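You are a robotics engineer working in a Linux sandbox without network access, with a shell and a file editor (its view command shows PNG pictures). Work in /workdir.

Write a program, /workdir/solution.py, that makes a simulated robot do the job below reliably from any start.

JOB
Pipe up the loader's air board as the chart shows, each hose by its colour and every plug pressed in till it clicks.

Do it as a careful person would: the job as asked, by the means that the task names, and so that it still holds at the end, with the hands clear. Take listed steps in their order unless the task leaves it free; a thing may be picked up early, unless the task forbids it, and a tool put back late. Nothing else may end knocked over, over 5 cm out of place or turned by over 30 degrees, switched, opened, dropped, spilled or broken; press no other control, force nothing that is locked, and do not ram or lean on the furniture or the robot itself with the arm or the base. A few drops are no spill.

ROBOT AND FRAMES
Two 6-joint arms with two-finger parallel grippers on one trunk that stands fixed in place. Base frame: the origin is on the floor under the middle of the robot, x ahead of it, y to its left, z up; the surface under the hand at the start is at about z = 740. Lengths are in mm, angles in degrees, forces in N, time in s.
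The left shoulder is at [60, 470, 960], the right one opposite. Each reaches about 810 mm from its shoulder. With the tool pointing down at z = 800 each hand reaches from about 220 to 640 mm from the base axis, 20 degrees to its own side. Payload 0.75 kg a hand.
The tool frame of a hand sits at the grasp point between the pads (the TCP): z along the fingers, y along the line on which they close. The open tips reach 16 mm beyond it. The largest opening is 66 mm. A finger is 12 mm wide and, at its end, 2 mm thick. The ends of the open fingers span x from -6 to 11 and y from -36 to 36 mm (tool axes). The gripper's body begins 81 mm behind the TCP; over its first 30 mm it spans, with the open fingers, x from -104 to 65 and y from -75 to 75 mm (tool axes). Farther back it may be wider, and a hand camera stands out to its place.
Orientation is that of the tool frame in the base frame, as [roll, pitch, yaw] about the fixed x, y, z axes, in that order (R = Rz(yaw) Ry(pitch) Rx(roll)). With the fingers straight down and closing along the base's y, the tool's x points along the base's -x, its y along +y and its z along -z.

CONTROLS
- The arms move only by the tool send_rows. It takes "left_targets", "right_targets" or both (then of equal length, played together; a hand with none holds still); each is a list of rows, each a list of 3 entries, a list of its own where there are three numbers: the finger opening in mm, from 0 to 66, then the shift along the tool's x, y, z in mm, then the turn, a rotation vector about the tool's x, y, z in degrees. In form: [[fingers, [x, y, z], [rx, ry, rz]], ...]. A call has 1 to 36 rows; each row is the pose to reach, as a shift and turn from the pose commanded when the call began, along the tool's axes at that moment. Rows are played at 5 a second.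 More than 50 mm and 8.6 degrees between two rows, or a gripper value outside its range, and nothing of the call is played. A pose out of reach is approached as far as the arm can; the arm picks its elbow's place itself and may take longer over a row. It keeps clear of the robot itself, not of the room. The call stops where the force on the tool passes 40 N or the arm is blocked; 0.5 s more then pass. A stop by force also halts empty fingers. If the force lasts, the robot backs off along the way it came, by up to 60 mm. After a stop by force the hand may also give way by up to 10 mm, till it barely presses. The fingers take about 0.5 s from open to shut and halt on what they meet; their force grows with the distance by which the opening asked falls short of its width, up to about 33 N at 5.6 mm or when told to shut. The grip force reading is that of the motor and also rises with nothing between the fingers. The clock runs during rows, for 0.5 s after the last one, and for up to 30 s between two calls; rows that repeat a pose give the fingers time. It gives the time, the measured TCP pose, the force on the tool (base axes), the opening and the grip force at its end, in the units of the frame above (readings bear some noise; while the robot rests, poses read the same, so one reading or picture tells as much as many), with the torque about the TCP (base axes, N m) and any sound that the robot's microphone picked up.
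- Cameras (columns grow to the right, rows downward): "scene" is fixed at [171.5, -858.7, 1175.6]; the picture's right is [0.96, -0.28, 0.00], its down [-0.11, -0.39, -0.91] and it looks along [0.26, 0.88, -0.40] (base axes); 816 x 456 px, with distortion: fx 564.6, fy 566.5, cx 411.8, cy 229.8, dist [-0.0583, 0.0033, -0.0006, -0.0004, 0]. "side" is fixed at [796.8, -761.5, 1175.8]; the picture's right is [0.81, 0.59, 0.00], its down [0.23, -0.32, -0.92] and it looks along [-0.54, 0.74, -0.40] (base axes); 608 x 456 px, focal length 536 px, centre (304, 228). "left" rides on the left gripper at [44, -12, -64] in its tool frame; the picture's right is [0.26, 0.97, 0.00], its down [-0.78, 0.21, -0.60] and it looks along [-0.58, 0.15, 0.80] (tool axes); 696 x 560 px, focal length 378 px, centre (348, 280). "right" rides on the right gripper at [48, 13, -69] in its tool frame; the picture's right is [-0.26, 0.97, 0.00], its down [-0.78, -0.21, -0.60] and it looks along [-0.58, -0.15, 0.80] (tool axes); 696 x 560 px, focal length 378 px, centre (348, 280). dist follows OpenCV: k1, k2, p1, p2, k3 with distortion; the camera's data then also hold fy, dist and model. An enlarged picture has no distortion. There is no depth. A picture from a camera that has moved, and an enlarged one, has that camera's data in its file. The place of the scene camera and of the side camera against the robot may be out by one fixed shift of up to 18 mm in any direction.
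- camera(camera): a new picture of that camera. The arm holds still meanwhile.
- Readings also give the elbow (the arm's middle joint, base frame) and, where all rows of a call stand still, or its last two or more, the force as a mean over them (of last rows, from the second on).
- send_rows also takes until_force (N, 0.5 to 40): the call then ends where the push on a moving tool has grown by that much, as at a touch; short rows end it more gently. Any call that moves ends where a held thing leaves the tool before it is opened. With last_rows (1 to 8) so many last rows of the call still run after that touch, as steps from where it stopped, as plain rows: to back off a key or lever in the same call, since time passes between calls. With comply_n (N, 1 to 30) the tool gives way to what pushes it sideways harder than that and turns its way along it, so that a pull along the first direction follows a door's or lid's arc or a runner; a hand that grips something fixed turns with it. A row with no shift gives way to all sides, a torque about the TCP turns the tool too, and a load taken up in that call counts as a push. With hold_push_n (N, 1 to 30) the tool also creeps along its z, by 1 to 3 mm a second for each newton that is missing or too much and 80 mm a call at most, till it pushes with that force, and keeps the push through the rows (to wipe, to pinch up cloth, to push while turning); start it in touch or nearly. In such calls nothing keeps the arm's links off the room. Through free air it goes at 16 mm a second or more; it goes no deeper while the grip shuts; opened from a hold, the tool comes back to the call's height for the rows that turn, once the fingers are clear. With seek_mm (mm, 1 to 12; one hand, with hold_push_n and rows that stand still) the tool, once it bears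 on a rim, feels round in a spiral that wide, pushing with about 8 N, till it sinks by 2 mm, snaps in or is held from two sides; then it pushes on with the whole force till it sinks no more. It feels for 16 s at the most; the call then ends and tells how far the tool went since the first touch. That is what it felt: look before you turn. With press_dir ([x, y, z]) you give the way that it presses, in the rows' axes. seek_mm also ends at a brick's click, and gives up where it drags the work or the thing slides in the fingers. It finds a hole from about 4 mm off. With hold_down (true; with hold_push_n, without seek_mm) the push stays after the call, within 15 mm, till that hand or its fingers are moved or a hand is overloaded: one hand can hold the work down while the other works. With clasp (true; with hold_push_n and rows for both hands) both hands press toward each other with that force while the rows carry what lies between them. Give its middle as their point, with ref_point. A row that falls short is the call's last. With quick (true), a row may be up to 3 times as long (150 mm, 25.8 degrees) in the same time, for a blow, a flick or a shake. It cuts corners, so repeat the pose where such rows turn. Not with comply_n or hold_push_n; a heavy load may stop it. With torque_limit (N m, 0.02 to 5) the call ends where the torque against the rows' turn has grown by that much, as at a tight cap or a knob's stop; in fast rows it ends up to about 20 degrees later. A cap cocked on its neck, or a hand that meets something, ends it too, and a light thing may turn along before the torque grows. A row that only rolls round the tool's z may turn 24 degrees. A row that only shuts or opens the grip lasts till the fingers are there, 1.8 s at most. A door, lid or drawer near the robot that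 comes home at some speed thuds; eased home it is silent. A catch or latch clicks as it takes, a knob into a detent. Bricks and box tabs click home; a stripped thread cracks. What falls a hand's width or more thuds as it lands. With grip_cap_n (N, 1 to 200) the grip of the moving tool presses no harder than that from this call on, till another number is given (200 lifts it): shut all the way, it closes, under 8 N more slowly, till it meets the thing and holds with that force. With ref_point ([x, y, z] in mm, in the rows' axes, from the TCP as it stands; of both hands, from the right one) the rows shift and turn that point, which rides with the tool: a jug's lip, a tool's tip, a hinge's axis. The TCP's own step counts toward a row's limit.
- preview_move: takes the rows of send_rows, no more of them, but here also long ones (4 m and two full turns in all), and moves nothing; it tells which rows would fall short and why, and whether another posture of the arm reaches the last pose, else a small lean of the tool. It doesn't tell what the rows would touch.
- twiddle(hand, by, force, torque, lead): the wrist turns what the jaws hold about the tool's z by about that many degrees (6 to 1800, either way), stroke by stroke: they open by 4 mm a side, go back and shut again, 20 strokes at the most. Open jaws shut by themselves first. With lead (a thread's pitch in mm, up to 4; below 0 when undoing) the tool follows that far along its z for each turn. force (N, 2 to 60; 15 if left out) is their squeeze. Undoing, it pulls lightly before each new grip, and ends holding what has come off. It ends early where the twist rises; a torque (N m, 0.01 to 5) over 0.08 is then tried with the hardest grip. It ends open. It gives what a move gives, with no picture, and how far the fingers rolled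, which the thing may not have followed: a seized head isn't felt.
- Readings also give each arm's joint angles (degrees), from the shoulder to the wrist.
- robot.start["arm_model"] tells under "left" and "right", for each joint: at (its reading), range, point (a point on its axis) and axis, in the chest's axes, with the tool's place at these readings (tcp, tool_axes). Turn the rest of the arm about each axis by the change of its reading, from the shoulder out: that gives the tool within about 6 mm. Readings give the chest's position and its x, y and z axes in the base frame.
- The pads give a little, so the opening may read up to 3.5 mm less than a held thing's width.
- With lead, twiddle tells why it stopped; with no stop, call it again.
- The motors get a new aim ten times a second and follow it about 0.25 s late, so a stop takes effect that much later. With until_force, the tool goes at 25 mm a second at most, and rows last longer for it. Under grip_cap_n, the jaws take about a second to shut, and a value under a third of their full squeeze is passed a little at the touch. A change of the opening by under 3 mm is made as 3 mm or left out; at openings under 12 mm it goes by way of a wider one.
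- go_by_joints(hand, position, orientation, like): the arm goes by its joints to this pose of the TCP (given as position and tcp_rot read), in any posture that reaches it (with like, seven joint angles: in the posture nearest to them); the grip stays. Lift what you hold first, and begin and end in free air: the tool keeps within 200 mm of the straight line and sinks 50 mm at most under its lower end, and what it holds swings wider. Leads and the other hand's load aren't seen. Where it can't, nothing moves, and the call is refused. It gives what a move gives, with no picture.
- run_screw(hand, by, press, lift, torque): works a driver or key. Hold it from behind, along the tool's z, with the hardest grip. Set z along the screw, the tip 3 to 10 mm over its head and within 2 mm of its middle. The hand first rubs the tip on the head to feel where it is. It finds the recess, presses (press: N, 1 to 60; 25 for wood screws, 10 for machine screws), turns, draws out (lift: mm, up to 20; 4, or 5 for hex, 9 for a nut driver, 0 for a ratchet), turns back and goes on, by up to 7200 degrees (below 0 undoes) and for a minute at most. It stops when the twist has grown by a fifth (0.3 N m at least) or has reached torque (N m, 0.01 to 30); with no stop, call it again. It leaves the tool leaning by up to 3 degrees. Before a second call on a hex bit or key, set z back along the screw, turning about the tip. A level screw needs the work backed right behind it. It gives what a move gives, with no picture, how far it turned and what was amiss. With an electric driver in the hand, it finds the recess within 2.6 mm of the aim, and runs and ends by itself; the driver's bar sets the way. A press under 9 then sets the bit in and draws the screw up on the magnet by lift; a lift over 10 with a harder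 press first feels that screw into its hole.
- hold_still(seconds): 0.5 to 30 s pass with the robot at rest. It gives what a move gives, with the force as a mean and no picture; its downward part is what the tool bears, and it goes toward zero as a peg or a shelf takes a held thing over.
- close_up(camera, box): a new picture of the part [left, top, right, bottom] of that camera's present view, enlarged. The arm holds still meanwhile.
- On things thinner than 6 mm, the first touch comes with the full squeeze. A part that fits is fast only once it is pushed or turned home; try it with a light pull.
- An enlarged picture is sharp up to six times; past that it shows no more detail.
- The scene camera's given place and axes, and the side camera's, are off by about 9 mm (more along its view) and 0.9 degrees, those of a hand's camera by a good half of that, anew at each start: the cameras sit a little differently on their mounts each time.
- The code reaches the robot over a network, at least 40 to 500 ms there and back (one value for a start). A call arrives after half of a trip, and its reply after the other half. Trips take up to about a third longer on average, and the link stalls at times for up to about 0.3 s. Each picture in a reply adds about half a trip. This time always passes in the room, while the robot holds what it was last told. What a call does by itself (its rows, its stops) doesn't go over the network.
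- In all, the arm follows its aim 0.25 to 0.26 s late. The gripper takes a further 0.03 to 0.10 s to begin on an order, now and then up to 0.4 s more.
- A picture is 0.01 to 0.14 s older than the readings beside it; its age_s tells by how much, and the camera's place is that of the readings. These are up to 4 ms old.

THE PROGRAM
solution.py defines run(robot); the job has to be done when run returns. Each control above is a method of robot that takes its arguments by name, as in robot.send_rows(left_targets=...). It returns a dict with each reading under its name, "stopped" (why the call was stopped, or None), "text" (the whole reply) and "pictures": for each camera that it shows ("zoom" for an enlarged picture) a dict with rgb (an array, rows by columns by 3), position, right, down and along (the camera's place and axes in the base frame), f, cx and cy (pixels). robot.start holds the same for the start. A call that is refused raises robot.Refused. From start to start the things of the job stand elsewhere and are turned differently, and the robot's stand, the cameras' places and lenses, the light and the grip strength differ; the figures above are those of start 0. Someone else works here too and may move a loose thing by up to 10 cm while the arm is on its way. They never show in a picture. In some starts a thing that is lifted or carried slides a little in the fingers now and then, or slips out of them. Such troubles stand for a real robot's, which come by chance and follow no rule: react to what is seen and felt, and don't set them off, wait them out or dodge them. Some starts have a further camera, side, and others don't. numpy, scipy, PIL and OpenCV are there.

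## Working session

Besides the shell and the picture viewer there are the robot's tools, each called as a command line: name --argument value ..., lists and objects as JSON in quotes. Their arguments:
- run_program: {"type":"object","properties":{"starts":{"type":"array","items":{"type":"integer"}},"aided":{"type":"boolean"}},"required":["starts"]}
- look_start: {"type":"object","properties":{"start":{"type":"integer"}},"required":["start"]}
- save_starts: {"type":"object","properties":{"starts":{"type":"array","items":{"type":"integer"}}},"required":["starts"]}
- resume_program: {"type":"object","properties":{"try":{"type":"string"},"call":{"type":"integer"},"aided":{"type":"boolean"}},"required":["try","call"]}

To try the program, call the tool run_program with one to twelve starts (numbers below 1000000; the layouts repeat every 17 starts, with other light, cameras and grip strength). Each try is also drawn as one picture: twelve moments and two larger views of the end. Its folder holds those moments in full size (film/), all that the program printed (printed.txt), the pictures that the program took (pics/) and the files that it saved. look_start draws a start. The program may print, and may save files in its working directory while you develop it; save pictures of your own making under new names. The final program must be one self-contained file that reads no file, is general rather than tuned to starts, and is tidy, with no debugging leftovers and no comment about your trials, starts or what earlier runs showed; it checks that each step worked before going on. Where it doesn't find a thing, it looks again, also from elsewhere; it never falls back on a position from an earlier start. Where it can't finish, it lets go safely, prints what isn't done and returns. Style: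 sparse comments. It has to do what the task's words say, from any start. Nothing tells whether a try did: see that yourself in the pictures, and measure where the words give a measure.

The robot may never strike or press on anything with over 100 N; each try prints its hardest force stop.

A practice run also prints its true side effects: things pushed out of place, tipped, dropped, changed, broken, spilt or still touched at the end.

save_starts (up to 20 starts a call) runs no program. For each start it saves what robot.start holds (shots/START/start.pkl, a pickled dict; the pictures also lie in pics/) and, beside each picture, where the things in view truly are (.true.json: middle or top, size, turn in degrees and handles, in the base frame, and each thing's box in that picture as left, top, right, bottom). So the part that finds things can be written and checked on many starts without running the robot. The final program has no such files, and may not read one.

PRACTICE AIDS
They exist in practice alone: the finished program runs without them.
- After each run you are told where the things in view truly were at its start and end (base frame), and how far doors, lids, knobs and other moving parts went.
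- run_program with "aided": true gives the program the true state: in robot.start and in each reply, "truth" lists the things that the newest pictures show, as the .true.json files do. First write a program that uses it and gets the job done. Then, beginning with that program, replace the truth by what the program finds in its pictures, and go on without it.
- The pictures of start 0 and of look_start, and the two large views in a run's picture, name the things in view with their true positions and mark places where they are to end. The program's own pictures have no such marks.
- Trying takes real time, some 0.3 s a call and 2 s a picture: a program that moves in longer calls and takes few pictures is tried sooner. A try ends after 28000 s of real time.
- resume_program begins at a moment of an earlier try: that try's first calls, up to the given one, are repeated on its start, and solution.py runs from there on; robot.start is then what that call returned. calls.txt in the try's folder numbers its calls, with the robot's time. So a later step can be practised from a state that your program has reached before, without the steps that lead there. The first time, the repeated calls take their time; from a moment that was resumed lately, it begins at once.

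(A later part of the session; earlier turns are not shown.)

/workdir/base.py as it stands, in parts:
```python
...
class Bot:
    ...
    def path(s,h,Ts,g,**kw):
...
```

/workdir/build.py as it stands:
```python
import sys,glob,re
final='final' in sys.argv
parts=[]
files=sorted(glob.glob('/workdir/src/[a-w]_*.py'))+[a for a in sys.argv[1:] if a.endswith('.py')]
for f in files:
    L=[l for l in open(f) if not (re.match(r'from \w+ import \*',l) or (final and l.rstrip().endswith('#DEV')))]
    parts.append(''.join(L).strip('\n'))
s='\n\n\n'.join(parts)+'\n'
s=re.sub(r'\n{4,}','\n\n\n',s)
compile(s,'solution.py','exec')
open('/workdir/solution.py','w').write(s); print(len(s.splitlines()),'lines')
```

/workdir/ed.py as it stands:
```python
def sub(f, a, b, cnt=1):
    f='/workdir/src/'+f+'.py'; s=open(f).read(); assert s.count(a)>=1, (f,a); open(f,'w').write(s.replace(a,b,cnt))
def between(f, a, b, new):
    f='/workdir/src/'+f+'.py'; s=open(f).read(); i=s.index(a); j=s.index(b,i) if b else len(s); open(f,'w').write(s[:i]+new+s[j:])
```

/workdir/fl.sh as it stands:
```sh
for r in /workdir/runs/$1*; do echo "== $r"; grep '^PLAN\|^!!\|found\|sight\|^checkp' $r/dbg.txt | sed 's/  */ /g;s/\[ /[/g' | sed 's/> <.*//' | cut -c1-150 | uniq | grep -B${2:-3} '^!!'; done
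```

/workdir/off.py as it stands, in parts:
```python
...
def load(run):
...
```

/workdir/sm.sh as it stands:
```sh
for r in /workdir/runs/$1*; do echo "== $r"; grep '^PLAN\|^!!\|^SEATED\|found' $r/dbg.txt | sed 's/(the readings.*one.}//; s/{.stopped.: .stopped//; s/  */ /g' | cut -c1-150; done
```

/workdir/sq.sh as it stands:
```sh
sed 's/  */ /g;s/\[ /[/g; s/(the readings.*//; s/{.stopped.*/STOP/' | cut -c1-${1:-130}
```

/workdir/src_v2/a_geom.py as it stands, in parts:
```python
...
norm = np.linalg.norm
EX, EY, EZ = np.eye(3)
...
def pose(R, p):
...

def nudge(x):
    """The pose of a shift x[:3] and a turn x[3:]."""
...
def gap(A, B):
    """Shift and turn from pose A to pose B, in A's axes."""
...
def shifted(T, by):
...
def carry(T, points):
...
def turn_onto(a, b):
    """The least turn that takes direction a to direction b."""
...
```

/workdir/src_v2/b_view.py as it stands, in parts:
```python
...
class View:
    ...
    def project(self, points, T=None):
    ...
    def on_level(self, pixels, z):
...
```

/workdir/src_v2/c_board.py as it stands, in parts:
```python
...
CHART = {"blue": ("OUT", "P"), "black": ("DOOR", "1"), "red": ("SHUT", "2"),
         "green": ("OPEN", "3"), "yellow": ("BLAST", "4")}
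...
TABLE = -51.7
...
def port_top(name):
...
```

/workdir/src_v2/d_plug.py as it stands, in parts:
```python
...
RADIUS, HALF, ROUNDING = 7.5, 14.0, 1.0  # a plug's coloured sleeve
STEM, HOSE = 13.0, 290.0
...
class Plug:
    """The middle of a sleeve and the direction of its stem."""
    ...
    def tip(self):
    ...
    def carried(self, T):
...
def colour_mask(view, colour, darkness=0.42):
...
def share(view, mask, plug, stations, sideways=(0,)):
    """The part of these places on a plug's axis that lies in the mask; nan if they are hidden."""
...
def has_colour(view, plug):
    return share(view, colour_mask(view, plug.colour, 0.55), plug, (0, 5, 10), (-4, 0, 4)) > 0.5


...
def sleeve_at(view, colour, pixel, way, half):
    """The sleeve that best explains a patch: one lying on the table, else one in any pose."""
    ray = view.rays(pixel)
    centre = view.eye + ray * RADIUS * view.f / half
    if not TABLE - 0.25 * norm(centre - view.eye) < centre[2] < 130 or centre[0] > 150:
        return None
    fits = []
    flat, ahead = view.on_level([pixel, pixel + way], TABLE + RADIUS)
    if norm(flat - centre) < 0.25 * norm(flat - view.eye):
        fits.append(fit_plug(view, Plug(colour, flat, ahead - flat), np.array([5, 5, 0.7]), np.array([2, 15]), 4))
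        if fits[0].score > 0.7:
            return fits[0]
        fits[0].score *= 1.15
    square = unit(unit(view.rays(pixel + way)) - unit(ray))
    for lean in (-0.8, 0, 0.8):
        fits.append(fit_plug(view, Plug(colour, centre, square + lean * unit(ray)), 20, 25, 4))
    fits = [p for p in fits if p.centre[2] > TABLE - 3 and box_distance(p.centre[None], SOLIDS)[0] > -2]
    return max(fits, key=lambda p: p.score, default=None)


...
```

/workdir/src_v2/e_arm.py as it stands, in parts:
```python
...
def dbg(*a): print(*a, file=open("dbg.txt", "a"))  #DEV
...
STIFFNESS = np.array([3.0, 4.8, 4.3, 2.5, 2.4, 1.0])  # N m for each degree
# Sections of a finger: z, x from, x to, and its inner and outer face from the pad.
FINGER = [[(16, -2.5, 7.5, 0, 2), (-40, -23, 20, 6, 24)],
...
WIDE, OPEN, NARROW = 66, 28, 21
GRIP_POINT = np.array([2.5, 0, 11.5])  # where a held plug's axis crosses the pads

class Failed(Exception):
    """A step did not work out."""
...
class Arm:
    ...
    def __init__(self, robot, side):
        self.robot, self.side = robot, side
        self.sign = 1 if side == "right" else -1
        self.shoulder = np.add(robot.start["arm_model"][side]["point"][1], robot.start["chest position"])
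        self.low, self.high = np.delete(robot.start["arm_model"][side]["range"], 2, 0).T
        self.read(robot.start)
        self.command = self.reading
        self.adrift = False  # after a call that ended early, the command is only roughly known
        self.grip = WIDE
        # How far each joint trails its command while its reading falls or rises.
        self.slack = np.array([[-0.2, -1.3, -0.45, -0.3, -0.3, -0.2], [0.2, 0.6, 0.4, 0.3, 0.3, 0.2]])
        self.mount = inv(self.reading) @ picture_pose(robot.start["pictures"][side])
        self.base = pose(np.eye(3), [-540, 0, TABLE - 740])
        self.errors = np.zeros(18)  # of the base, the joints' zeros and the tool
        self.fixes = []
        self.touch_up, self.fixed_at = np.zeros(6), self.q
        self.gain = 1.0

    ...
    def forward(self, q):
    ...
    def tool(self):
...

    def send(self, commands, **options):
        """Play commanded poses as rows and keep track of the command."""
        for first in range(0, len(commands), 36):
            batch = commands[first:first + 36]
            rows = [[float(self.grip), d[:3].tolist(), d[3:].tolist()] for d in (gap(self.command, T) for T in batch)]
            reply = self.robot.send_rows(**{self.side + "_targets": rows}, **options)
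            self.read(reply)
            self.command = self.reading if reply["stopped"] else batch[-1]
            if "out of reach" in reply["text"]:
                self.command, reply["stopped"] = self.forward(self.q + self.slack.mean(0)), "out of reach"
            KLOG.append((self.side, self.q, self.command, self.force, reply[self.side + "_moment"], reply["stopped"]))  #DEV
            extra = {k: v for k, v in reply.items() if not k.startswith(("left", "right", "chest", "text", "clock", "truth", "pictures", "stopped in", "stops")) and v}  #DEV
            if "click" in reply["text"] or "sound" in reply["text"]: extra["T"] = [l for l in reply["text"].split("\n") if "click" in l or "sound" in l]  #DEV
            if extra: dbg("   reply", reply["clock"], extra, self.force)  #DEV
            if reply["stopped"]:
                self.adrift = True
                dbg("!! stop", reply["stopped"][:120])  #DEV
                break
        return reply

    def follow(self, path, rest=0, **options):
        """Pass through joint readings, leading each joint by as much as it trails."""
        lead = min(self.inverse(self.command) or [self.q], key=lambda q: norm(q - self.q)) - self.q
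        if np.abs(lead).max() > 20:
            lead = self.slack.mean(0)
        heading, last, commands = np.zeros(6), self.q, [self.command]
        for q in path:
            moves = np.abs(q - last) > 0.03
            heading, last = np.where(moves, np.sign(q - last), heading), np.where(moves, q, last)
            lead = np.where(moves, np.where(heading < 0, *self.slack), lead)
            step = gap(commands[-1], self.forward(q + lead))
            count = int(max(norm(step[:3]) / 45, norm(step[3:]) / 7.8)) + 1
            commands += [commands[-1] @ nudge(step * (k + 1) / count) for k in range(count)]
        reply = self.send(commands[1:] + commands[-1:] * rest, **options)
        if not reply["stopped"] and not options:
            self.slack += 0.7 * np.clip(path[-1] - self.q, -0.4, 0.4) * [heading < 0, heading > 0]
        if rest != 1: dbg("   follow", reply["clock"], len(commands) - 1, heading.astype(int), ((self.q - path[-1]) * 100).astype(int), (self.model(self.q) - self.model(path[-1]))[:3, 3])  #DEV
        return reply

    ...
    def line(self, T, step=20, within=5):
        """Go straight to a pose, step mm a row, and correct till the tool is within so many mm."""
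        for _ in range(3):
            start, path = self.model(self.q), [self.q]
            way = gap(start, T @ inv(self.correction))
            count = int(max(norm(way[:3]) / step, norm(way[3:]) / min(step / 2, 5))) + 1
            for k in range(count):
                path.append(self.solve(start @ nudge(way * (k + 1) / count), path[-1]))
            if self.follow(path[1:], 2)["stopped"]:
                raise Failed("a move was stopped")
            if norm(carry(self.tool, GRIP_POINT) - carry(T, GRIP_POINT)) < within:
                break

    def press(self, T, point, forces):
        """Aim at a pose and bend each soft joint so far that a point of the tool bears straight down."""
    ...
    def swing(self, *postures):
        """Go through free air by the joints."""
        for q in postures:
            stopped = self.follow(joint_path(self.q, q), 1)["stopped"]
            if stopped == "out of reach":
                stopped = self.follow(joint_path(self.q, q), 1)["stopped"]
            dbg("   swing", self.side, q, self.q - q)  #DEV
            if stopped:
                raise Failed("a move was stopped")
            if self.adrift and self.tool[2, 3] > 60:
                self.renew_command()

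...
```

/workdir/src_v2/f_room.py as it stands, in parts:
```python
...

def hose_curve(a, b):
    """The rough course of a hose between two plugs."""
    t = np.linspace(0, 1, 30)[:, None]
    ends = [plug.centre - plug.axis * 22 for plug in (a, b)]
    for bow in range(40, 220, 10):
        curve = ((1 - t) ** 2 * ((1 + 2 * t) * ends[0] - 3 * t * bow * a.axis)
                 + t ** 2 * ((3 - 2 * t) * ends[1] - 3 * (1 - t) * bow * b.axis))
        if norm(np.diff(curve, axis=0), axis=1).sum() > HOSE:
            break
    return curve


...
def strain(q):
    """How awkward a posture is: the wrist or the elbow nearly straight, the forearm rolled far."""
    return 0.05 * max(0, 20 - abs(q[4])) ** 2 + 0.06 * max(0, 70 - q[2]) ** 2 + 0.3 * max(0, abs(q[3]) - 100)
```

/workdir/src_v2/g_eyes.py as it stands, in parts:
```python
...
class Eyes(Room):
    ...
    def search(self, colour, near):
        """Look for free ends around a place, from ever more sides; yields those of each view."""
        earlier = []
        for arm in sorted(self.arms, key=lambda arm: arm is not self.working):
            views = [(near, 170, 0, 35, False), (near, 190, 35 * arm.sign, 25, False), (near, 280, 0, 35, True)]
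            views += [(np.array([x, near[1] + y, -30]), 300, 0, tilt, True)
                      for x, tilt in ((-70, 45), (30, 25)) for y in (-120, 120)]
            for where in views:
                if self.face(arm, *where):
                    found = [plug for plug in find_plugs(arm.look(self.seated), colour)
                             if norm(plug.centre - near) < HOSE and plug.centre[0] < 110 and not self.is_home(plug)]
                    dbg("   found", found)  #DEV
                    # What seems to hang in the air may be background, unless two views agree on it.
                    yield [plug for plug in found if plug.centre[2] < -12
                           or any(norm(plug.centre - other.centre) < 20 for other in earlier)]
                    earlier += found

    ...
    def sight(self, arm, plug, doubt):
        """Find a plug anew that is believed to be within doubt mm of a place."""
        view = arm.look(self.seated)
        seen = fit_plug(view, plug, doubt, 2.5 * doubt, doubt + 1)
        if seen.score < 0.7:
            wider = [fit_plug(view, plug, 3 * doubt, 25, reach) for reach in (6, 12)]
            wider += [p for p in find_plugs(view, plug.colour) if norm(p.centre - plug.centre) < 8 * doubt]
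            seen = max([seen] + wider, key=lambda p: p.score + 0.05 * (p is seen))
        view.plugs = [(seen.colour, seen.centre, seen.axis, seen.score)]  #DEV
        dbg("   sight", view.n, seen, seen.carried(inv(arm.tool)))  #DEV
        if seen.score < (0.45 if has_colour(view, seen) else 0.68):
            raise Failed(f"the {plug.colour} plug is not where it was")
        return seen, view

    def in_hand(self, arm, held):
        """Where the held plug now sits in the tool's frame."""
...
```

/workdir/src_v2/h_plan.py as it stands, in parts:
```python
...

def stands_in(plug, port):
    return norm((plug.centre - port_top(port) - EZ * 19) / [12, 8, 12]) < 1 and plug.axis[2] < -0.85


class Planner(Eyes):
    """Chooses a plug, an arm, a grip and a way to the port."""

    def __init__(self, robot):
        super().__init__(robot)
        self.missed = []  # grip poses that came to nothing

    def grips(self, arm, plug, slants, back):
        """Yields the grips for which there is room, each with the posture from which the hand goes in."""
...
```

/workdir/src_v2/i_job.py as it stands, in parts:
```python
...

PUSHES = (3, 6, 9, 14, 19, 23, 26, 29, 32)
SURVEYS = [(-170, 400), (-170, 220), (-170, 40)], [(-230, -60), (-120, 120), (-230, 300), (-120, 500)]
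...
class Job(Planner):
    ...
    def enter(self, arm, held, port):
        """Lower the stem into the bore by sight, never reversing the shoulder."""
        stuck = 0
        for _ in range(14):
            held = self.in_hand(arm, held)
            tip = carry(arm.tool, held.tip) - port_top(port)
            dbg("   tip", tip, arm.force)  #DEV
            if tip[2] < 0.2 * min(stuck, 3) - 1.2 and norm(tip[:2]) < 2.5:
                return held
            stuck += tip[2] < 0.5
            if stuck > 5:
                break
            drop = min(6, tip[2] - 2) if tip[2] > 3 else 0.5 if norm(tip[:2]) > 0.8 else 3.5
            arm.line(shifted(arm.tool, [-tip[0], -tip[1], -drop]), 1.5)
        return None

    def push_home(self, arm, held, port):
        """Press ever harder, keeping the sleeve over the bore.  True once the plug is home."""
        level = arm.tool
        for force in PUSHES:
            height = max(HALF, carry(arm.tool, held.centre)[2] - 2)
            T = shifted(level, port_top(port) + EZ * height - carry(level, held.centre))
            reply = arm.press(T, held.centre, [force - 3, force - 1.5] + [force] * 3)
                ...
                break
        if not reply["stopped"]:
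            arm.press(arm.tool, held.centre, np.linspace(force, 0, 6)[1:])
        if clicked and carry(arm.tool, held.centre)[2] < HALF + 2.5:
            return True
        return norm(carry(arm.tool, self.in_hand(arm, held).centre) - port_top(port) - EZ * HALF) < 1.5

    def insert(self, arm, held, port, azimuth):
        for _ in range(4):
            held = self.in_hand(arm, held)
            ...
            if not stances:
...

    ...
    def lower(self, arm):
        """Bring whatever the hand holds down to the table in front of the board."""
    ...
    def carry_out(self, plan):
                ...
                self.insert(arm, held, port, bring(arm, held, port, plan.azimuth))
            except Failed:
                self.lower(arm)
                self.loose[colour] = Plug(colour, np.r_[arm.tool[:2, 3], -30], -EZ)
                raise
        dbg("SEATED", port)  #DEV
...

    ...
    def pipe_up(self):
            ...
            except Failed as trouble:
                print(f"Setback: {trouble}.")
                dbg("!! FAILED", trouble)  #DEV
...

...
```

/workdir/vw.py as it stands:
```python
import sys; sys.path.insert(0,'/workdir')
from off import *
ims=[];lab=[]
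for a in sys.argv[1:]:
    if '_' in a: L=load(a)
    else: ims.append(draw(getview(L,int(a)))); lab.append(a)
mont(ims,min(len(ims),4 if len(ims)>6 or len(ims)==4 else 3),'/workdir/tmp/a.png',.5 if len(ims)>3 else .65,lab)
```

```bash
cd /workdir && python3 - <<'EOF'
from ed import *
f='d_plug'
sub(f,'''    return share(view, colour_mask(view, plug.colour, 0.55), plug, (0, 5, 10), (-4, 0, 4)) > 0.5''','''    """Whether the sleeve's place shows its colour, or is too deep in shadow to tell."""
    mask = colour_mask(view, plug.colour, 0.55) | colour_mask(view, "black", 0.25)
    return share(view, mask, plug, (0, 5, 10), (-4, 0, 4)) > 0.5''')
sub(f,'''    return max(fits, key=lambda p: p.score, default=None)
''','''    best = max(fits, key=lambda p: p.score, default=None)
    far = norm(flat - view.eye)
    if best and abs(best.axis[2]) < far / 700 and norm(best.centre - flat) < 0.05 * far:
        flat, ahead = view.on_level(view.project(np.array([best.centre, best.tip])), TABLE + RADIUS)
        return Plug(colour, flat, ahead - flat, best.score)
    return best
''')
f='g_eyes'
sub(f,'if seen.score < (0.45 if has_colour(view, seen) else 0.68):','''needed = 0.68 if not has_colour(view, seen) else 0.32 if norm(seen.centre - plug.centre) < doubt else 0.42
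        if seen.score < needed:''')
sub(f,'''                    yield [plug for plug in found if plug.centre[2] < -12
''','''                    yield [plug for plug in found
                           if plug.centre[2] < -12 or any(stands_in(plug, port) for port in CHART[colour])
''')
between('h_plan','def stands_in','class Planner','')
f='f_room'
sub(f,'def hose_curve','''def stands_in(plug, port):
    return norm((plug.centre - port_top(port) - EZ * 19) / [12, 8, 12]) < 1 and plug.axis[2] < -0.85


def hose_curve''')
sub(f,'0.05 * max(0, 20 - abs(q[4])) ** 2','0.12 * max(0, 24 - abs(q[4])) ** 2')
f='e_arm'
sub(f,'''        # How far each joint trails its command while its reading falls or rises.
        self.slack = np.array([[-0.2, -1.3, -0.45, -0.3, -0.3, -0.2], [0.2, 0.6, 0.4, 0.3, 0.3, 0.2]])
''','''        self.slack = SLACK
''')
sub(f,'''# Sections of a finger''','''# About how far each joint trails its command while its reading falls or rises.
SLACK = np.array([[-0.2, -1.3, -0.45, -0.3, -0.3, -0.2], [0.2, 0.6, 0.4, 0.3, 0.3, 0.2]])
# Sections of a finger''')
sub(f,'''        if not reply["stopped"] and not options:
            self.slack += 0.7 * np.clip(path[-1] - self.q, -0.4, 0.4) * [heading < 0, heading > 0]
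''','''        if not reply["stopped"]:
            lesson = 0.7 * np.clip(path[-1] - self.q, -0.4, 0.4) * [heading < 0, heading > 0]
            if abs(self.q[4]) < 15:
                lesson[:, [3, 5]] = 0
            self.slack = np.clip(self.slack + lesson, SLACK - SLACK_RANGE, SLACK + SLACK_RANGE)
''')
sub(f,', **options','',9)
sub(f,'''            if self.follow(path[1:], 2)["stopped"]:
                raise Failed("a move was stopped")
            if norm(carry(self.tool, GRIP_POINT) - carry(T, GRIP_POINT)) < within:
                break
''','''            stopped = self.follow(path[1:], 2)["stopped"]
            if stopped not in (None, FELL_SHORT):
                break
            if norm(carry(self.tool, GRIP_POINT) - carry(T, GRIP_POINT)) < within:
                return
        if stopped:
            raise Failed(f"a move ended early ({stopped})")
''')
sub(f,'''self.slack.mean(0)), "out of reach"''','''self.slack.mean(0)), FELL_SHORT''')
sub(f,'''if stopped == "out of reach":''','''if stopped == FELL_SHORT:''')
sub(f,'''if "out of reach" in reply["text"]:''','''if FELL_SHORT in reply["text"] and not reply["stopped"]:''')
sub(f,'''                raise Failed("a move was stopped")''','''                raise Failed(f"a move ended early ({stopped})")''')
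sub(f,'''GRIP_POINT = ''','''FELL_SHORT = "out of reach"
GRIP_POINT = ''')
f='i_job'
sub(f,'''                print(f"Setback: {trouble}.")''','''                trouble = str(trouble).replace("a move ended early (stopped in ", "")[:60]  #DEV
                print(f"Setback: {trouble}.")''')
sub(f,'if stuck > 5:','if stuck > 5 or tip[2] < 0 and norm(tip[:2]) > 5:')
between(f,'    def push_home(','    def insert(','''    def push(self, arm, held, port, forces):
        """Load the plug in steps, keeping it upright over the bore.  True if it clicks."""
        level = pose(turn_onto(held.carried(arm.tool).axis, -EZ) @ arm.tool[:3, :3], np.zeros(3))
        bias = np.zeros(2)
        for force in forces:
            off = carry(arm.tool, held.centre) - port_top(port)
            bias = np.clip(bias - 0.7 * (off[:2] - np.clip(off[:2], -0.5, 0.5)), -2.5, 2.5)
            place = port_top(port) + np.r_[bias, max(HALF, off[2] - 2 * np.sign(force))]
            reply = arm.press(shifted(level, place - carry(level, held.centre)), held.centre,
                              force - np.sign(force) * np.array([3, 1.5, 0, 0, 0]))
            off = carry(arm.tool, held.centre) - port_top(port)
            dbg("   press", force, off, arm.force)  #DEV
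            clicked = any(sound in str(reply.get("heard")) for sound in ("snap", "click"))
            if clicked or reply["stopped"] or norm(off[:2]) > 3 or off[2] > HALF + STEM + 1:
                break
        if not reply["stopped"]:
            arm.press(arm.tool, held.centre, np.linspace(force, 0, 6)[1:])
        return clicked

    def push_home(self, arm, held, port):
        """Press till the plug clicks or is seen to be home.  False if it will not go in."""
        for forces in PUSHES:
            if self.push(arm, held, port, forces) and carry(arm.tool, held.centre)[2] < HALF + 2.5:
                return True
            held = self.in_hand(arm, held)
            plug = held.carried(arm.tool)
            if norm(plug.centre - port_top(port) - EZ * HALF) < 1.5:
                return True
            dbg("!! no click", plug, arm.q)  #DEV
            if plug.tip[2] > -3:
                return False
        self.push(arm, held, port, PULLS)
        return False

''')
sub(f,'PUSHES = (3, 6, 9, 14, 19, 23, 26, 29, 32)','''PUSHES = (3, 6, 9, 14, 19, 23, 26, 29), (5, 12, 20, 26, 30, 34), (5, 12, 20, 28, 34, 38, 42)
PULLS = (-3, -6, -10, -15, -20, -25)''')
sub(f,'''            except Failed:
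                self.lower(arm)
                self.loose[colour] = Plug(colour, np.r_[arm.tool[:2, 3], -30], -EZ)''','''            except Failed:
                if not stands_in(held.carried(arm.tool), port) or carry(arm.tool, held.tip)[2] > -7:
                    self.lower(arm)
                self.loose[colour] = Plug(colour, np.r_[arm.tool[:2, 3], -15], -EZ)''')
EOF
cat > tmp/t.py <<'EOF'
import glob,pickle,numpy as np
np.set_printoptions(precision=1,suppress=True)
S=np.array([a['slack'] for f in glob.glob('/workdir/runs/02[034]*/cp*.pkl') if '33' not in f.split('/')[3] for a in pickle.load(open(f,'rb'))[1]])
for p in (0,2,50,98,100): print(p,np.percentile(S,p,axis=0).ravel())
EOF
python3 tmp/t.py
```

```text
0 [-0.5 -2.8 -1.3 -1.1 -0.8 -1.2 -0.2 -0.6 -0.2 -1.1 -0.5 -1.2]
2 [-0.4 -2.6 -1.  -0.9 -0.7 -0.9 -0.1 -0.5 -0.2 -1.  -0.2 -0.5]
50 [ 0.  -1.3 -0.4 -0.2 -0.2 -0.1  0.1  0.6  0.3 -0.   0.2  0.3]
98 [ 0.7 -0.8  0.   0.5  0.2  0.6  0.4  1.2  0.7  0.6  0.5  0.8]
100 [ 0.9 -0.1  0.2  1.   0.4  0.8  1.5  1.6  0.9  1.   0.9  1. ]
```

```bash
cd /workdir && python3 - <<'EOF'
from ed import *
f='e_arm'
sub(f,'''# Sections of a finger''','''SLACK_RANGE = np.array([1.2, 2, 1.3, 1.3, 1.3, 1.3])
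# Sections of a finger''')
sub(f,'''    def send(self, commands):
        """Play commanded poses as rows and keep track of the command."""
''','''    def send(self, poses):
        """Play commanded poses as rows and keep track of the command."""
        commands = []
        for last, T in zip([self.command] + poses, poses):
            step = gap(last, T)
            count = int(max(norm(step[:3]) / 45, norm(step[3:]) / 7.8)) + 1
            commands += [last @ nudge(step * (k + 1) / count) for k in range(count)]
''')
sub(f,'self.q, [self.command]\n','self.q, []\n')
between(f,'            step = gap(commands[-1]','        if not reply["stopped"]:\n            lesson','''            commands.append(self.forward(q + lead))
        reply = self.send(commands + commands[-1:] * rest)
''')
EOF
python3 build.py; sed -n '/def send/,/def solve/p' src/e_arm.py | grep -v DEV
```

```text
1530 lines
    def send(self, poses):
        """Play commanded poses as rows and keep track of the command."""
        commands = []
        for last, T in zip([self.command] + poses, poses):
            step = gap(last, T)
            count = int(max(norm(step[:3]) / 45, norm(step[3:]) / 7.8)) + 1
            commands += [last @ nudge(step * (k + 1) / count) for k in range(count)]
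        for first in range(0, len(commands), 36):
            batch = commands[first:first + 36]
            rows = [[float(self.grip), d[:3].tolist(), d[3:].tolist()] for d in (gap(self.command, T) for T in batch)]
            reply = self.robot.send_rows(**{self.side + "_targets": rows})
            self.read(reply)
            self.command = self.reading if reply["stopped"] else batch[-1]
            if FELL_SHORT in reply["text"] and not reply["stopped"]:
                self.command, reply["stopped"] = self.forward(self.q + self.slack.mean(0)), FELL_SHORT
            if reply["stopped"]:
                self.adrift = True
                break
        return reply

    def follow(self, path, rest=0):
        """Pass through joint readings, leading each joint by as much as it trails."""
        lead = min(self.inverse(self.command) or [self.q], key=lambda q: norm(q - self.q)) - self.q
        if np.abs(lead).max() > 20:
            lead = self.slack.mean(0)
        heading, last, commands = np.zeros(6), self.q, []
        for q in path:
            moves = np.abs(q - last) > 0.03
            heading, last = np.where(moves, np.sign(q - last), heading), np.where(moves, q, last)
            lead = np.where(moves, np.where(heading < 0, *self.slack), lead)
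            commands.append(self.forward(q + lead))
        reply = self.send(commands + commands[-1:] * rest)
        if not reply["stopped"]:
            lesson = 0.7 * np.clip(path[-1] - self.q, -0.4, 0.4) * [heading < 0, heading > 0]
            if abs(self.q[4]) < 15:
                lesson[:, [3, 5]] = 0
            self.slack = np.clip(self.slack + lesson, SLACK - SLACK_RANGE, SLACK + SLACK_RANGE)
        return reply

    def solve(self, T, q):
```

run_program --starts '[36,37,42,47,50,35]'

```text
start 36: the program ran to its end; ended at 1029 s after 545 calls; force stops 0; side effects: none; picture: runs/025_start36/film.png
truly, at the start (base frame, mm): blue air hose middle [270.0, 5.0, 744.0]; blue hose plug middle [350.0, 74.0, 747.0], turned -76.0 degrees; blue hose plug middle [373.0, -19.0, 747.0], turned -76.0 degrees; black air hose middle [321.0, 151.0, 744.0]; black hose plug middle [395.0, 226.0, 747.0], turned -72.0 degrees; black hose plug middle [425.0, 135.0, 747.0], turned -72.0 degrees; red air hose middle [281.0, -176.0, 746.0]; red hose plug middle [382.0, -142.0, 748.0], turned -97.0 degrees; red hose plug middle [366.0, -236.0, 747.0], turned -97.0 degrees; green air hose middle [308.0, -323.0, 744.0]; green hose plug middle [411.0, -299.0, 747.0], turned -103.0 degrees; green hose plug middle [389.0, -392.0, 747.0], turned -103.0 degrees; yellow air hose middle [291.0, -123.0, 744.0]; yellow hose plug middle [396.0, -101.0, 747.0], turned -105.0 degrees; yellow hose plug middle [369.0, -194.0, 747.0], turned -104.0 degrees
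truly, at the end (base frame, mm): blue air hose middle [540.0, 28.0, 891.0]; blue hose plug middle [535.0, -60.0, 804.0], turned 51.0 degrees; blue hose plug middle [535.0, 119.0, 804.0], turned 52.0 degrees; black air hose middle [537.0, -39.0, 896.0]; black hose plug middle [535.0, -105.0, 803.0], turned 105.0 degrees; black hose plug middle [535.0, 25.0, 804.0], turned 86.0 degrees; red air hose middle [536.0, -251.0, 886.0]; red hose plug middle [535.0, -354.0, 804.0], turned 119.0 degrees; red hose plug middle [535.0, -150.0, 804.0], turned 115.0 degrees; green air hose middle [542.0, -252.0, 897.0]; green hose plug middle [535.0, -310.0, 804.0], turned 126.0 degrees; green hose plug middle [535.0, -195.0, 804.0], turned 106.0 degrees; yellow air hose middle [536.0, -334.0, 889.0]; yellow hose plug middle [535.0, -430.0, 804.0], turned 116.0 degrees; yellow hose plug middle [535.0, -240.0, 804.0], turned 115.0 degrees
Setback: the yellow plug has slid in the fingers.
open: []

start 37: the program ran to its end; ended at 1189 s after 573 calls; force stops 0; side effects: none; picture: runs/025_start37/film.png
truly, at the start (base frame, mm): blue air hose middle [240.0, 28.0, 746.0]; blue hose plug middle [345.0, 50.0, 747.0], turned -105.0 degrees; blue hose plug middle [318.0, -44.0, 748.0], turned -106.0 degrees; black air hose middle [321.0, 299.0, 744.0]; black hose plug middle [424.0, 323.0, 747.0], turned -104.0 degrees; black hose plug middle [401.0, 230.0, 747.0], turned -103.0 degrees; red air hose middle [321.0, -92.0, 751.0]; red hose plug middle [420.0, -63.0, 747.0], turned -100.0 degrees; red hose plug middle [404.0, -158.0, 748.0], turned -100.0 degrees; green air hose middle [271.0, -240.0, 744.0]; green hose plug middle [367.0, -194.0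, 747.0], turned -92.0 degrees; green hose plug middle [365.0, -290.0, 747.0], turned -91.0 degrees; yellow air hose middle [295.0, -71.0, 744.0]; yellow hose plug middle [390.0, -23.0, 747.0], turned -91.0 degrees; yellow hose plug middle [389.0, -119.0, 747.0], turned -90.0 degrees
truly, at the end (base frame, mm): blue air hose middle [537.0, 131.0, 887.0]; blue hose plug middle [535.0, 220.0, 804.0], turned 120.0 degrees; blue hose plug middle [535.0, 40.0, 804.0], turned 117.0 degrees; black air hose middle [536.0, 59.0, 896.0]; black hose plug middle [534.0, -5.0, 804.0], turned 75.0 degrees; black hose plug middle [535.0, 125.0, 804.0], turned 30.0 degrees; red air hose middle [538.0, -153.0, 886.0]; red hose plug middle [535.0, -254.0, 804.0], turned 118.0 degrees; red hose plug middle [535.0, -50.0, 804.0], turned 123.0 degrees; green air hose middle [532.0, -153.0, 897.0]; green hose plug middle [535.0, -210.0, 804.0], turned 108.0 degrees; green hose plug middle [535.0, -95.0, 804.0], turned 108.0 degrees; yellow air hose middle [539.0, -233.0, 889.0]; yellow hose plug middle [535.0, -330.0, 804.0], turned 132.0 degrees; yellow hose plug middle [535.0, -140.0, 804.0], turned 107.0 degrees
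The plug in port 4 does not look home.
Setback: no loose plug is found that can be gripped.
open: ['yellow']

start 42: the program ran to its end; ended at 866 s after 489 calls; force stops 0; side effects: none; picture: runs/025_start42/film.png
truly, at the start (base frame, mm): blue air hose middle [255.0, 38.0, 745.0]; blue hose plug middle [353.0, 76.0, 747.0], turned -95.0 degrees; blue hose plug middle [345.0, -15.0, 748.0], turned -93.0 degrees; black air hose middle [317.0, 130.0, 744.0]; black hose plug middle [392.0, 197.0, 747.0], turned -70.0 degrees; black hose plug middle [425.0, 107.0, 747.0], turned -70.0 degrees; red air hose middle [243.0, -218.0, 744.0]; red hose plug middle [323.0, -148.0, 747.0], turned -76.0 degrees; red hose plug middle [347.0, -241.0, 747.0], turned -76.0 degrees; green air hose middle [329.0, -411.0, 744.0]; green hose plug middle [429.0, -377.0, 747.0], turned -98.0 degrees; green hose plug middle [416.0, -472.0, 747.0], turned -98.0 degrees; yellow air hose middle [342.0, -47.0, 744.0]; yellow hose plug middle [438.0, -1.0, 747.0], turned -91.0 degrees; yellow hose plug middle [436.0, -97.0, 747.0], turned -91.0 degrees
truly, at the end (base frame, mm): blue air hose middle [535.0, 132.0, 887.0]; blue hose plug middle [535.0, 219.0, 804.0], turned 129.0 degrees; blue hose plug middle [535.0, 40.0, 804.0], turned 116.0 degrees; black air hose middle [531.0, 51.0, 896.0]; black hose plug middle [534.0, -5.0, 804.0], turned 58.0 degrees; black hose plug middle [535.0, 125.0, 804.0], turned 38.0 degrees; red air hose middle [533.0, -153.0, 886.0]; red hose plug middle [535.0, -255.0, 804.0], turned 76.0 degrees; red hose plug middle [535.0, -50.0, 804.0], turned 86.0 degrees; green air hose middle [542.0, -152.0, 897.0]; green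 hose plug middle [535.0, -210.0, 804.0], turned 127.0 degrees; green hose plug middle [535.0, -95.0, 804.0], turned 121.0 degrees; yellow air hose middle [539.0, -233.0, 889.0]; yellow hose plug middle [535.0, -330.0, 804.0], turned 132.0 degrees; yellow hose plug middle [535.0, -140.0, 804.0], turned 119.0 degrees
open: []

start 47: the program ran to its end; ended at 1042 s after 528 calls; force stops 0; side effects: none; picture: runs/025_start47/film.png
truly, at the start (base frame, mm): blue air hose middle [301.0, 6.0, 744.0]; blue hose plug middle [388.0, 67.0, 747.0], turned -82.0 degrees; blue hose plug middle [401.0, -28.0, 747.0], turned -82.0 degrees; black air hose middle [316.0, 237.0, 744.0]; black hose plug middle [421.0, 251.0, 747.0], turned -110.0 degrees; black hose plug middle [389.0, 160.0, 747.0], turned -110.0 degrees; red air hose middle [331.0, -268.0, 744.0]; red hose plug middle [432.0, -237.0, 747.0], turned -100.0 degrees; red hose plug middle [416.0, -332.0, 747.0], turned -100.0 degrees; green air hose middle [287.0, -493.0, 744.0]; green hose plug middle [386.0, -456.0, 747.0], turned -96.0 degrees; green hose plug middle [375.0, -551.0, 747.0], turned -96.0 degrees; yellow air hose middle [291.0, -118.0, 744.0]; yellow hose plug middle [394.0, -93.0, 747.0], turned -103.0 degrees; yellow hose plug middle [372.0, -187.0, 747.0], turned -103.0 degrees
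truly, at the end (base frame, mm): blue air hose middle [537.0, 28.0, 891.0]; blue hose plug middle [535.0, -60.0, 804.0], turned 49.0 degrees; blue hose plug middle [535.0, 120.0, 804.0], turned 51.0 degrees; black air hose middle [536.0, -41.0, 896.0]; black hose plug middle [534.0, -105.0, 804.0], turned 71.0 degrees; black hose plug middle [535.0, 25.0, 804.0], turned 61.0 degrees; red air hose middle [542.0, -251.0, 886.0]; red hose plug middle [535.0, -354.0, 804.0], turned 131.0 degrees; red hose plug middle [535.0, -151.0, 804.0], turned 104.0 degrees; green air hose middle [521.0, -261.0, 886.0]; green hose plug middle [535.0, -195.0, 804.0], turned 73.0 degrees; green hose plug middle [535.0, -310.0, 804.0], turned 69.0 degrees; yellow air hose middle [544.0, -336.0, 889.0]; yellow hose plug middle [535.0, -429.0, 804.0], turned 76.0 degrees; yellow hose plug middle [535.0, -240.0, 804.0], turned 50.0 degrees
open: []

start 50: the program ran to its end; ended at 1339 s after 553 calls; force stops 0; side effects: none; picture: runs/025_start50/film.png
truly, at the start (base frame, mm): blue air hose middle [311.0, 18.0, 744.0]; blue hose plug middle [386.0, 94.0, 747.0], turned -72.0 degrees; blue hose plug middle [416.0, 3.0, 747.0], turned -71.0 degrees; black air hose middle [284.0, 181.0, 744.0]; black hose plug middle [365.0, 249.0, 747.0], turned -77.0 degrees; black hose plug middle [386.0, 155.0, 747.0], turned -77.0 degrees; red air hose middle [378.0, -281.0, 744.0]; red hose plug middle [452.0, -206.0, 747.0], turned -71.0 degrees; red hose plug middle [483.0, -296.0, 747.0], turned -71.0 degrees; green air hose middle [295.0, -455.0, 744.0]; green hose plug middle [364.0, -375.0, 747.0], turned -68.0 degrees; green hose plug middle [401.0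, -463.0, 747.0], turned -68.0 degrees; yellow air hose middle [360.0, -140.0, 744.0]; yellow hose plug middle [424.0, -56.0, 747.0], turned -64.0 degrees; yellow hose plug middle [466.0, -142.0, 747.0], turned -64.0 degrees
truly, at the end (base frame, mm): blue air hose middle [591.0, 78.0, 891.0]; blue hose plug middle [585.0, -9.0, 804.0], turned 49.0 degrees; blue hose plug middle [585.0, 170.0, 804.0], turned 41.0 degrees; black air hose middle [583.0, 10.0, 896.0]; black hose plug middle [585.0, -55.0, 804.0], turned 56.0 degrees; black hose plug middle [585.0, 75.0, 804.0], turned 69.0 degrees; red air hose middle [585.0, -205.0, 884.0]; red hose plug middle [585.0, -100.0, 804.0], turned 63.0 degrees; red hose plug middle [585.0, -304.0, 804.0], turned 36.0 degrees; green air hose middle [569.0, -216.0, 886.0]; green hose plug middle [585.0, -145.0, 804.0], turned 77.0 degrees; green hose plug middle [585.0, -260.0, 804.0], turned 40.0 degrees; yellow air hose middle [591.0, -283.0, 889.0]; yellow hose plug middle [585.0, -380.0, 804.0], turned 128.0 degrees; yellow hose plug middle [585.0, -190.0, 804.0], turned 105.0 degrees
open: []

start 35: the program ran to its end; ended at 1284 s after 575 calls; force stops 0; side effects: none; picture: runs/025_start35/film.png
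truly, at the start (base frame, mm): blue air hose middle [301.0, 120.0, 744.0]; blue hose plug middle [394.0, 172.0, 747.0], turned -88.0 degrees; blue hose plug middle [397.0, 76.0, 747.0], turned -88.0 degrees; black air hose middle [331.0, 286.0, 744.0]; black hose plug middle [431.0, 322.0, 747.0], turned -97.0 degrees; black hose plug middle [419.0, 227.0, 747.0], turned -97.0 degrees; red air hose middle [314.0, -162.0, 744.0]; red hose plug middle [418.0, -144.0, 747.0], turned -107.0 degrees; red hose plug middle [390.0, -236.0, 747.0], turned -107.0 degrees; green air hose middle [278.0, -358.0, 744.0]; green hose plug middle [383.0, -351.0, 747.0], turned -113.0 degrees; green hose plug middle [346.0, -439.0, 747.0], turned -113.0 degrees; yellow air hose middle [307.0, -14.0, 744.0]; yellow hose plug middle [411.0, 10.0, 747.0], turned -104.0 degrees; yellow hose plug middle [387.0, -84.0, 747.0], turned -104.0 degrees
truly, at the end (base frame, mm): blue air hose middle [539.0, 128.0, 891.0]; blue hose plug middle [535.0, 40.0, 804.0], turned 66.0 degrees; blue hose plug middle [535.0, 219.0, 804.0], turned 65.0 degrees; black air hose middle [526.0, 183.0, 869.0]; black hose plug middle [535.0, 125.0, 804.0], turned 90.0 degrees; black hose plug middle [482.0, 186.0, 762.0], turned 98.0 degrees; red air hose middle [537.0, -151.0, 887.0]; red hose plug middle [535.0, -254.0, 804.0], turned 138.0 degrees; red hose plug middle [535.0, -51.0, 804.0], turned 109.0 degrees; green air hose middle [531.0, -154.0, 897.0]; green hose plug middle [534.0, -210.0, 804.0], turned 108.0 degrees; green hose plug middle [535.0, -95.0, 804.0], turned 106.0 degrees; yellow air hose middle [542.0, -234.0, 889.0]; yellow hose plug middle [535.0, -330.0, 804.0], turned 115.0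 degrees; yellow hose plug middle [535.0, -141.0, 804.0], turned 108.0 degrees
Setback: no loose plug is found that can be gripped.
open: ['black']
```

```bash
cd /workdir; sh fl.sh 025_start36 1 | cut -c1-120; grep -B3 'slid' runs/025_start36/dbg.txt | grep sight | sh sq.sh;  grep -h '^!!' runs/025_start{37,42,47,50,35}/dbg.txt | sh sq.sh 110; grep INSPECT runs/025_start37/dbg.txt; sh sm.sh 025_start35 | grep -A40 'PLAN.*<black' | uniq | head -9 | sh sq.sh 150;  python3 vw.py 025_start37 $(grep INSPECT runs/025_start37/dbg.txt | tail -3 | cut -d' ' -f2) 025_start35 $(grep -A40 'SEATED DOOR' runs/025_start35/dbg.txt | grep look | head -3 | awk '{print $2}')
```

```text
== /workdir/runs/025_start36
 sight 20 <blue [-163.4 127.6 -43.8] [97 22 0] 0.89
!! stop out of reach
!! renew command
--
checkpoint 334
!! stop out of reach
!! renew command
--
 sight 104 <yellow [-34.8 -276.7 44.5] [-40 -34 -85] 0.58
!! FAILED the yellow plug has slid in the fingers
!! no click <green [-0.7 -43.6 18.4] [2 -6 -100] 0.88> [52. 46.4 85. -84.8 43. 112.1]
!! FAILED no loose plug is found that can be gripped
!! stop out of reach
!! renew command
!! no click <yellow [0.4 -280.4 19.8] [2 4 -100] 0.58> [4.8 27.3 121.7 117.3 31.6 -145.9]
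!! no click <yellow [-3.4 -282.6 20.3] [20 14 -97] 0.69> [5.9 26.5 121.5 116.7 28.1 -145.2]
!! stop out of reach
!! renew command
!! FAILED no loose plug is found that can be gripped
INSPECT 140 DOOR {'4', '3', 'SHUT', 'BLAST', 'OPEN'}
INSPECT 141 3 {'BLAST', '4'}
INSPECT 142 4 {'4'}
INSPECT 143 4 {'4'}
INSPECT 144 4 {'4'}
PLAN left <black [-107. 372.8 -44.2] [99 -12 0] 0.80> cost 303 slant 55 port DOOR az 0 2 [56.6 -7.1 -82.1] [29.1 14.5 142.5 54.8 -15.5 149.1]
SEATED DOOR
 found []
 found [<black [24.1 198.6 6.2] [-84 -2 -54] 0.66>]
 found [<black [-102.7 169.5 98.5] [-100 1 -2] 0.56>]
 found [<black [-80.5 165.4 120.5] [-24 -93 29] 0.67>]
 found []
 found [<black [28.3 144.4 66.8] [99 -9 -9] 0.69>]
 found []
```

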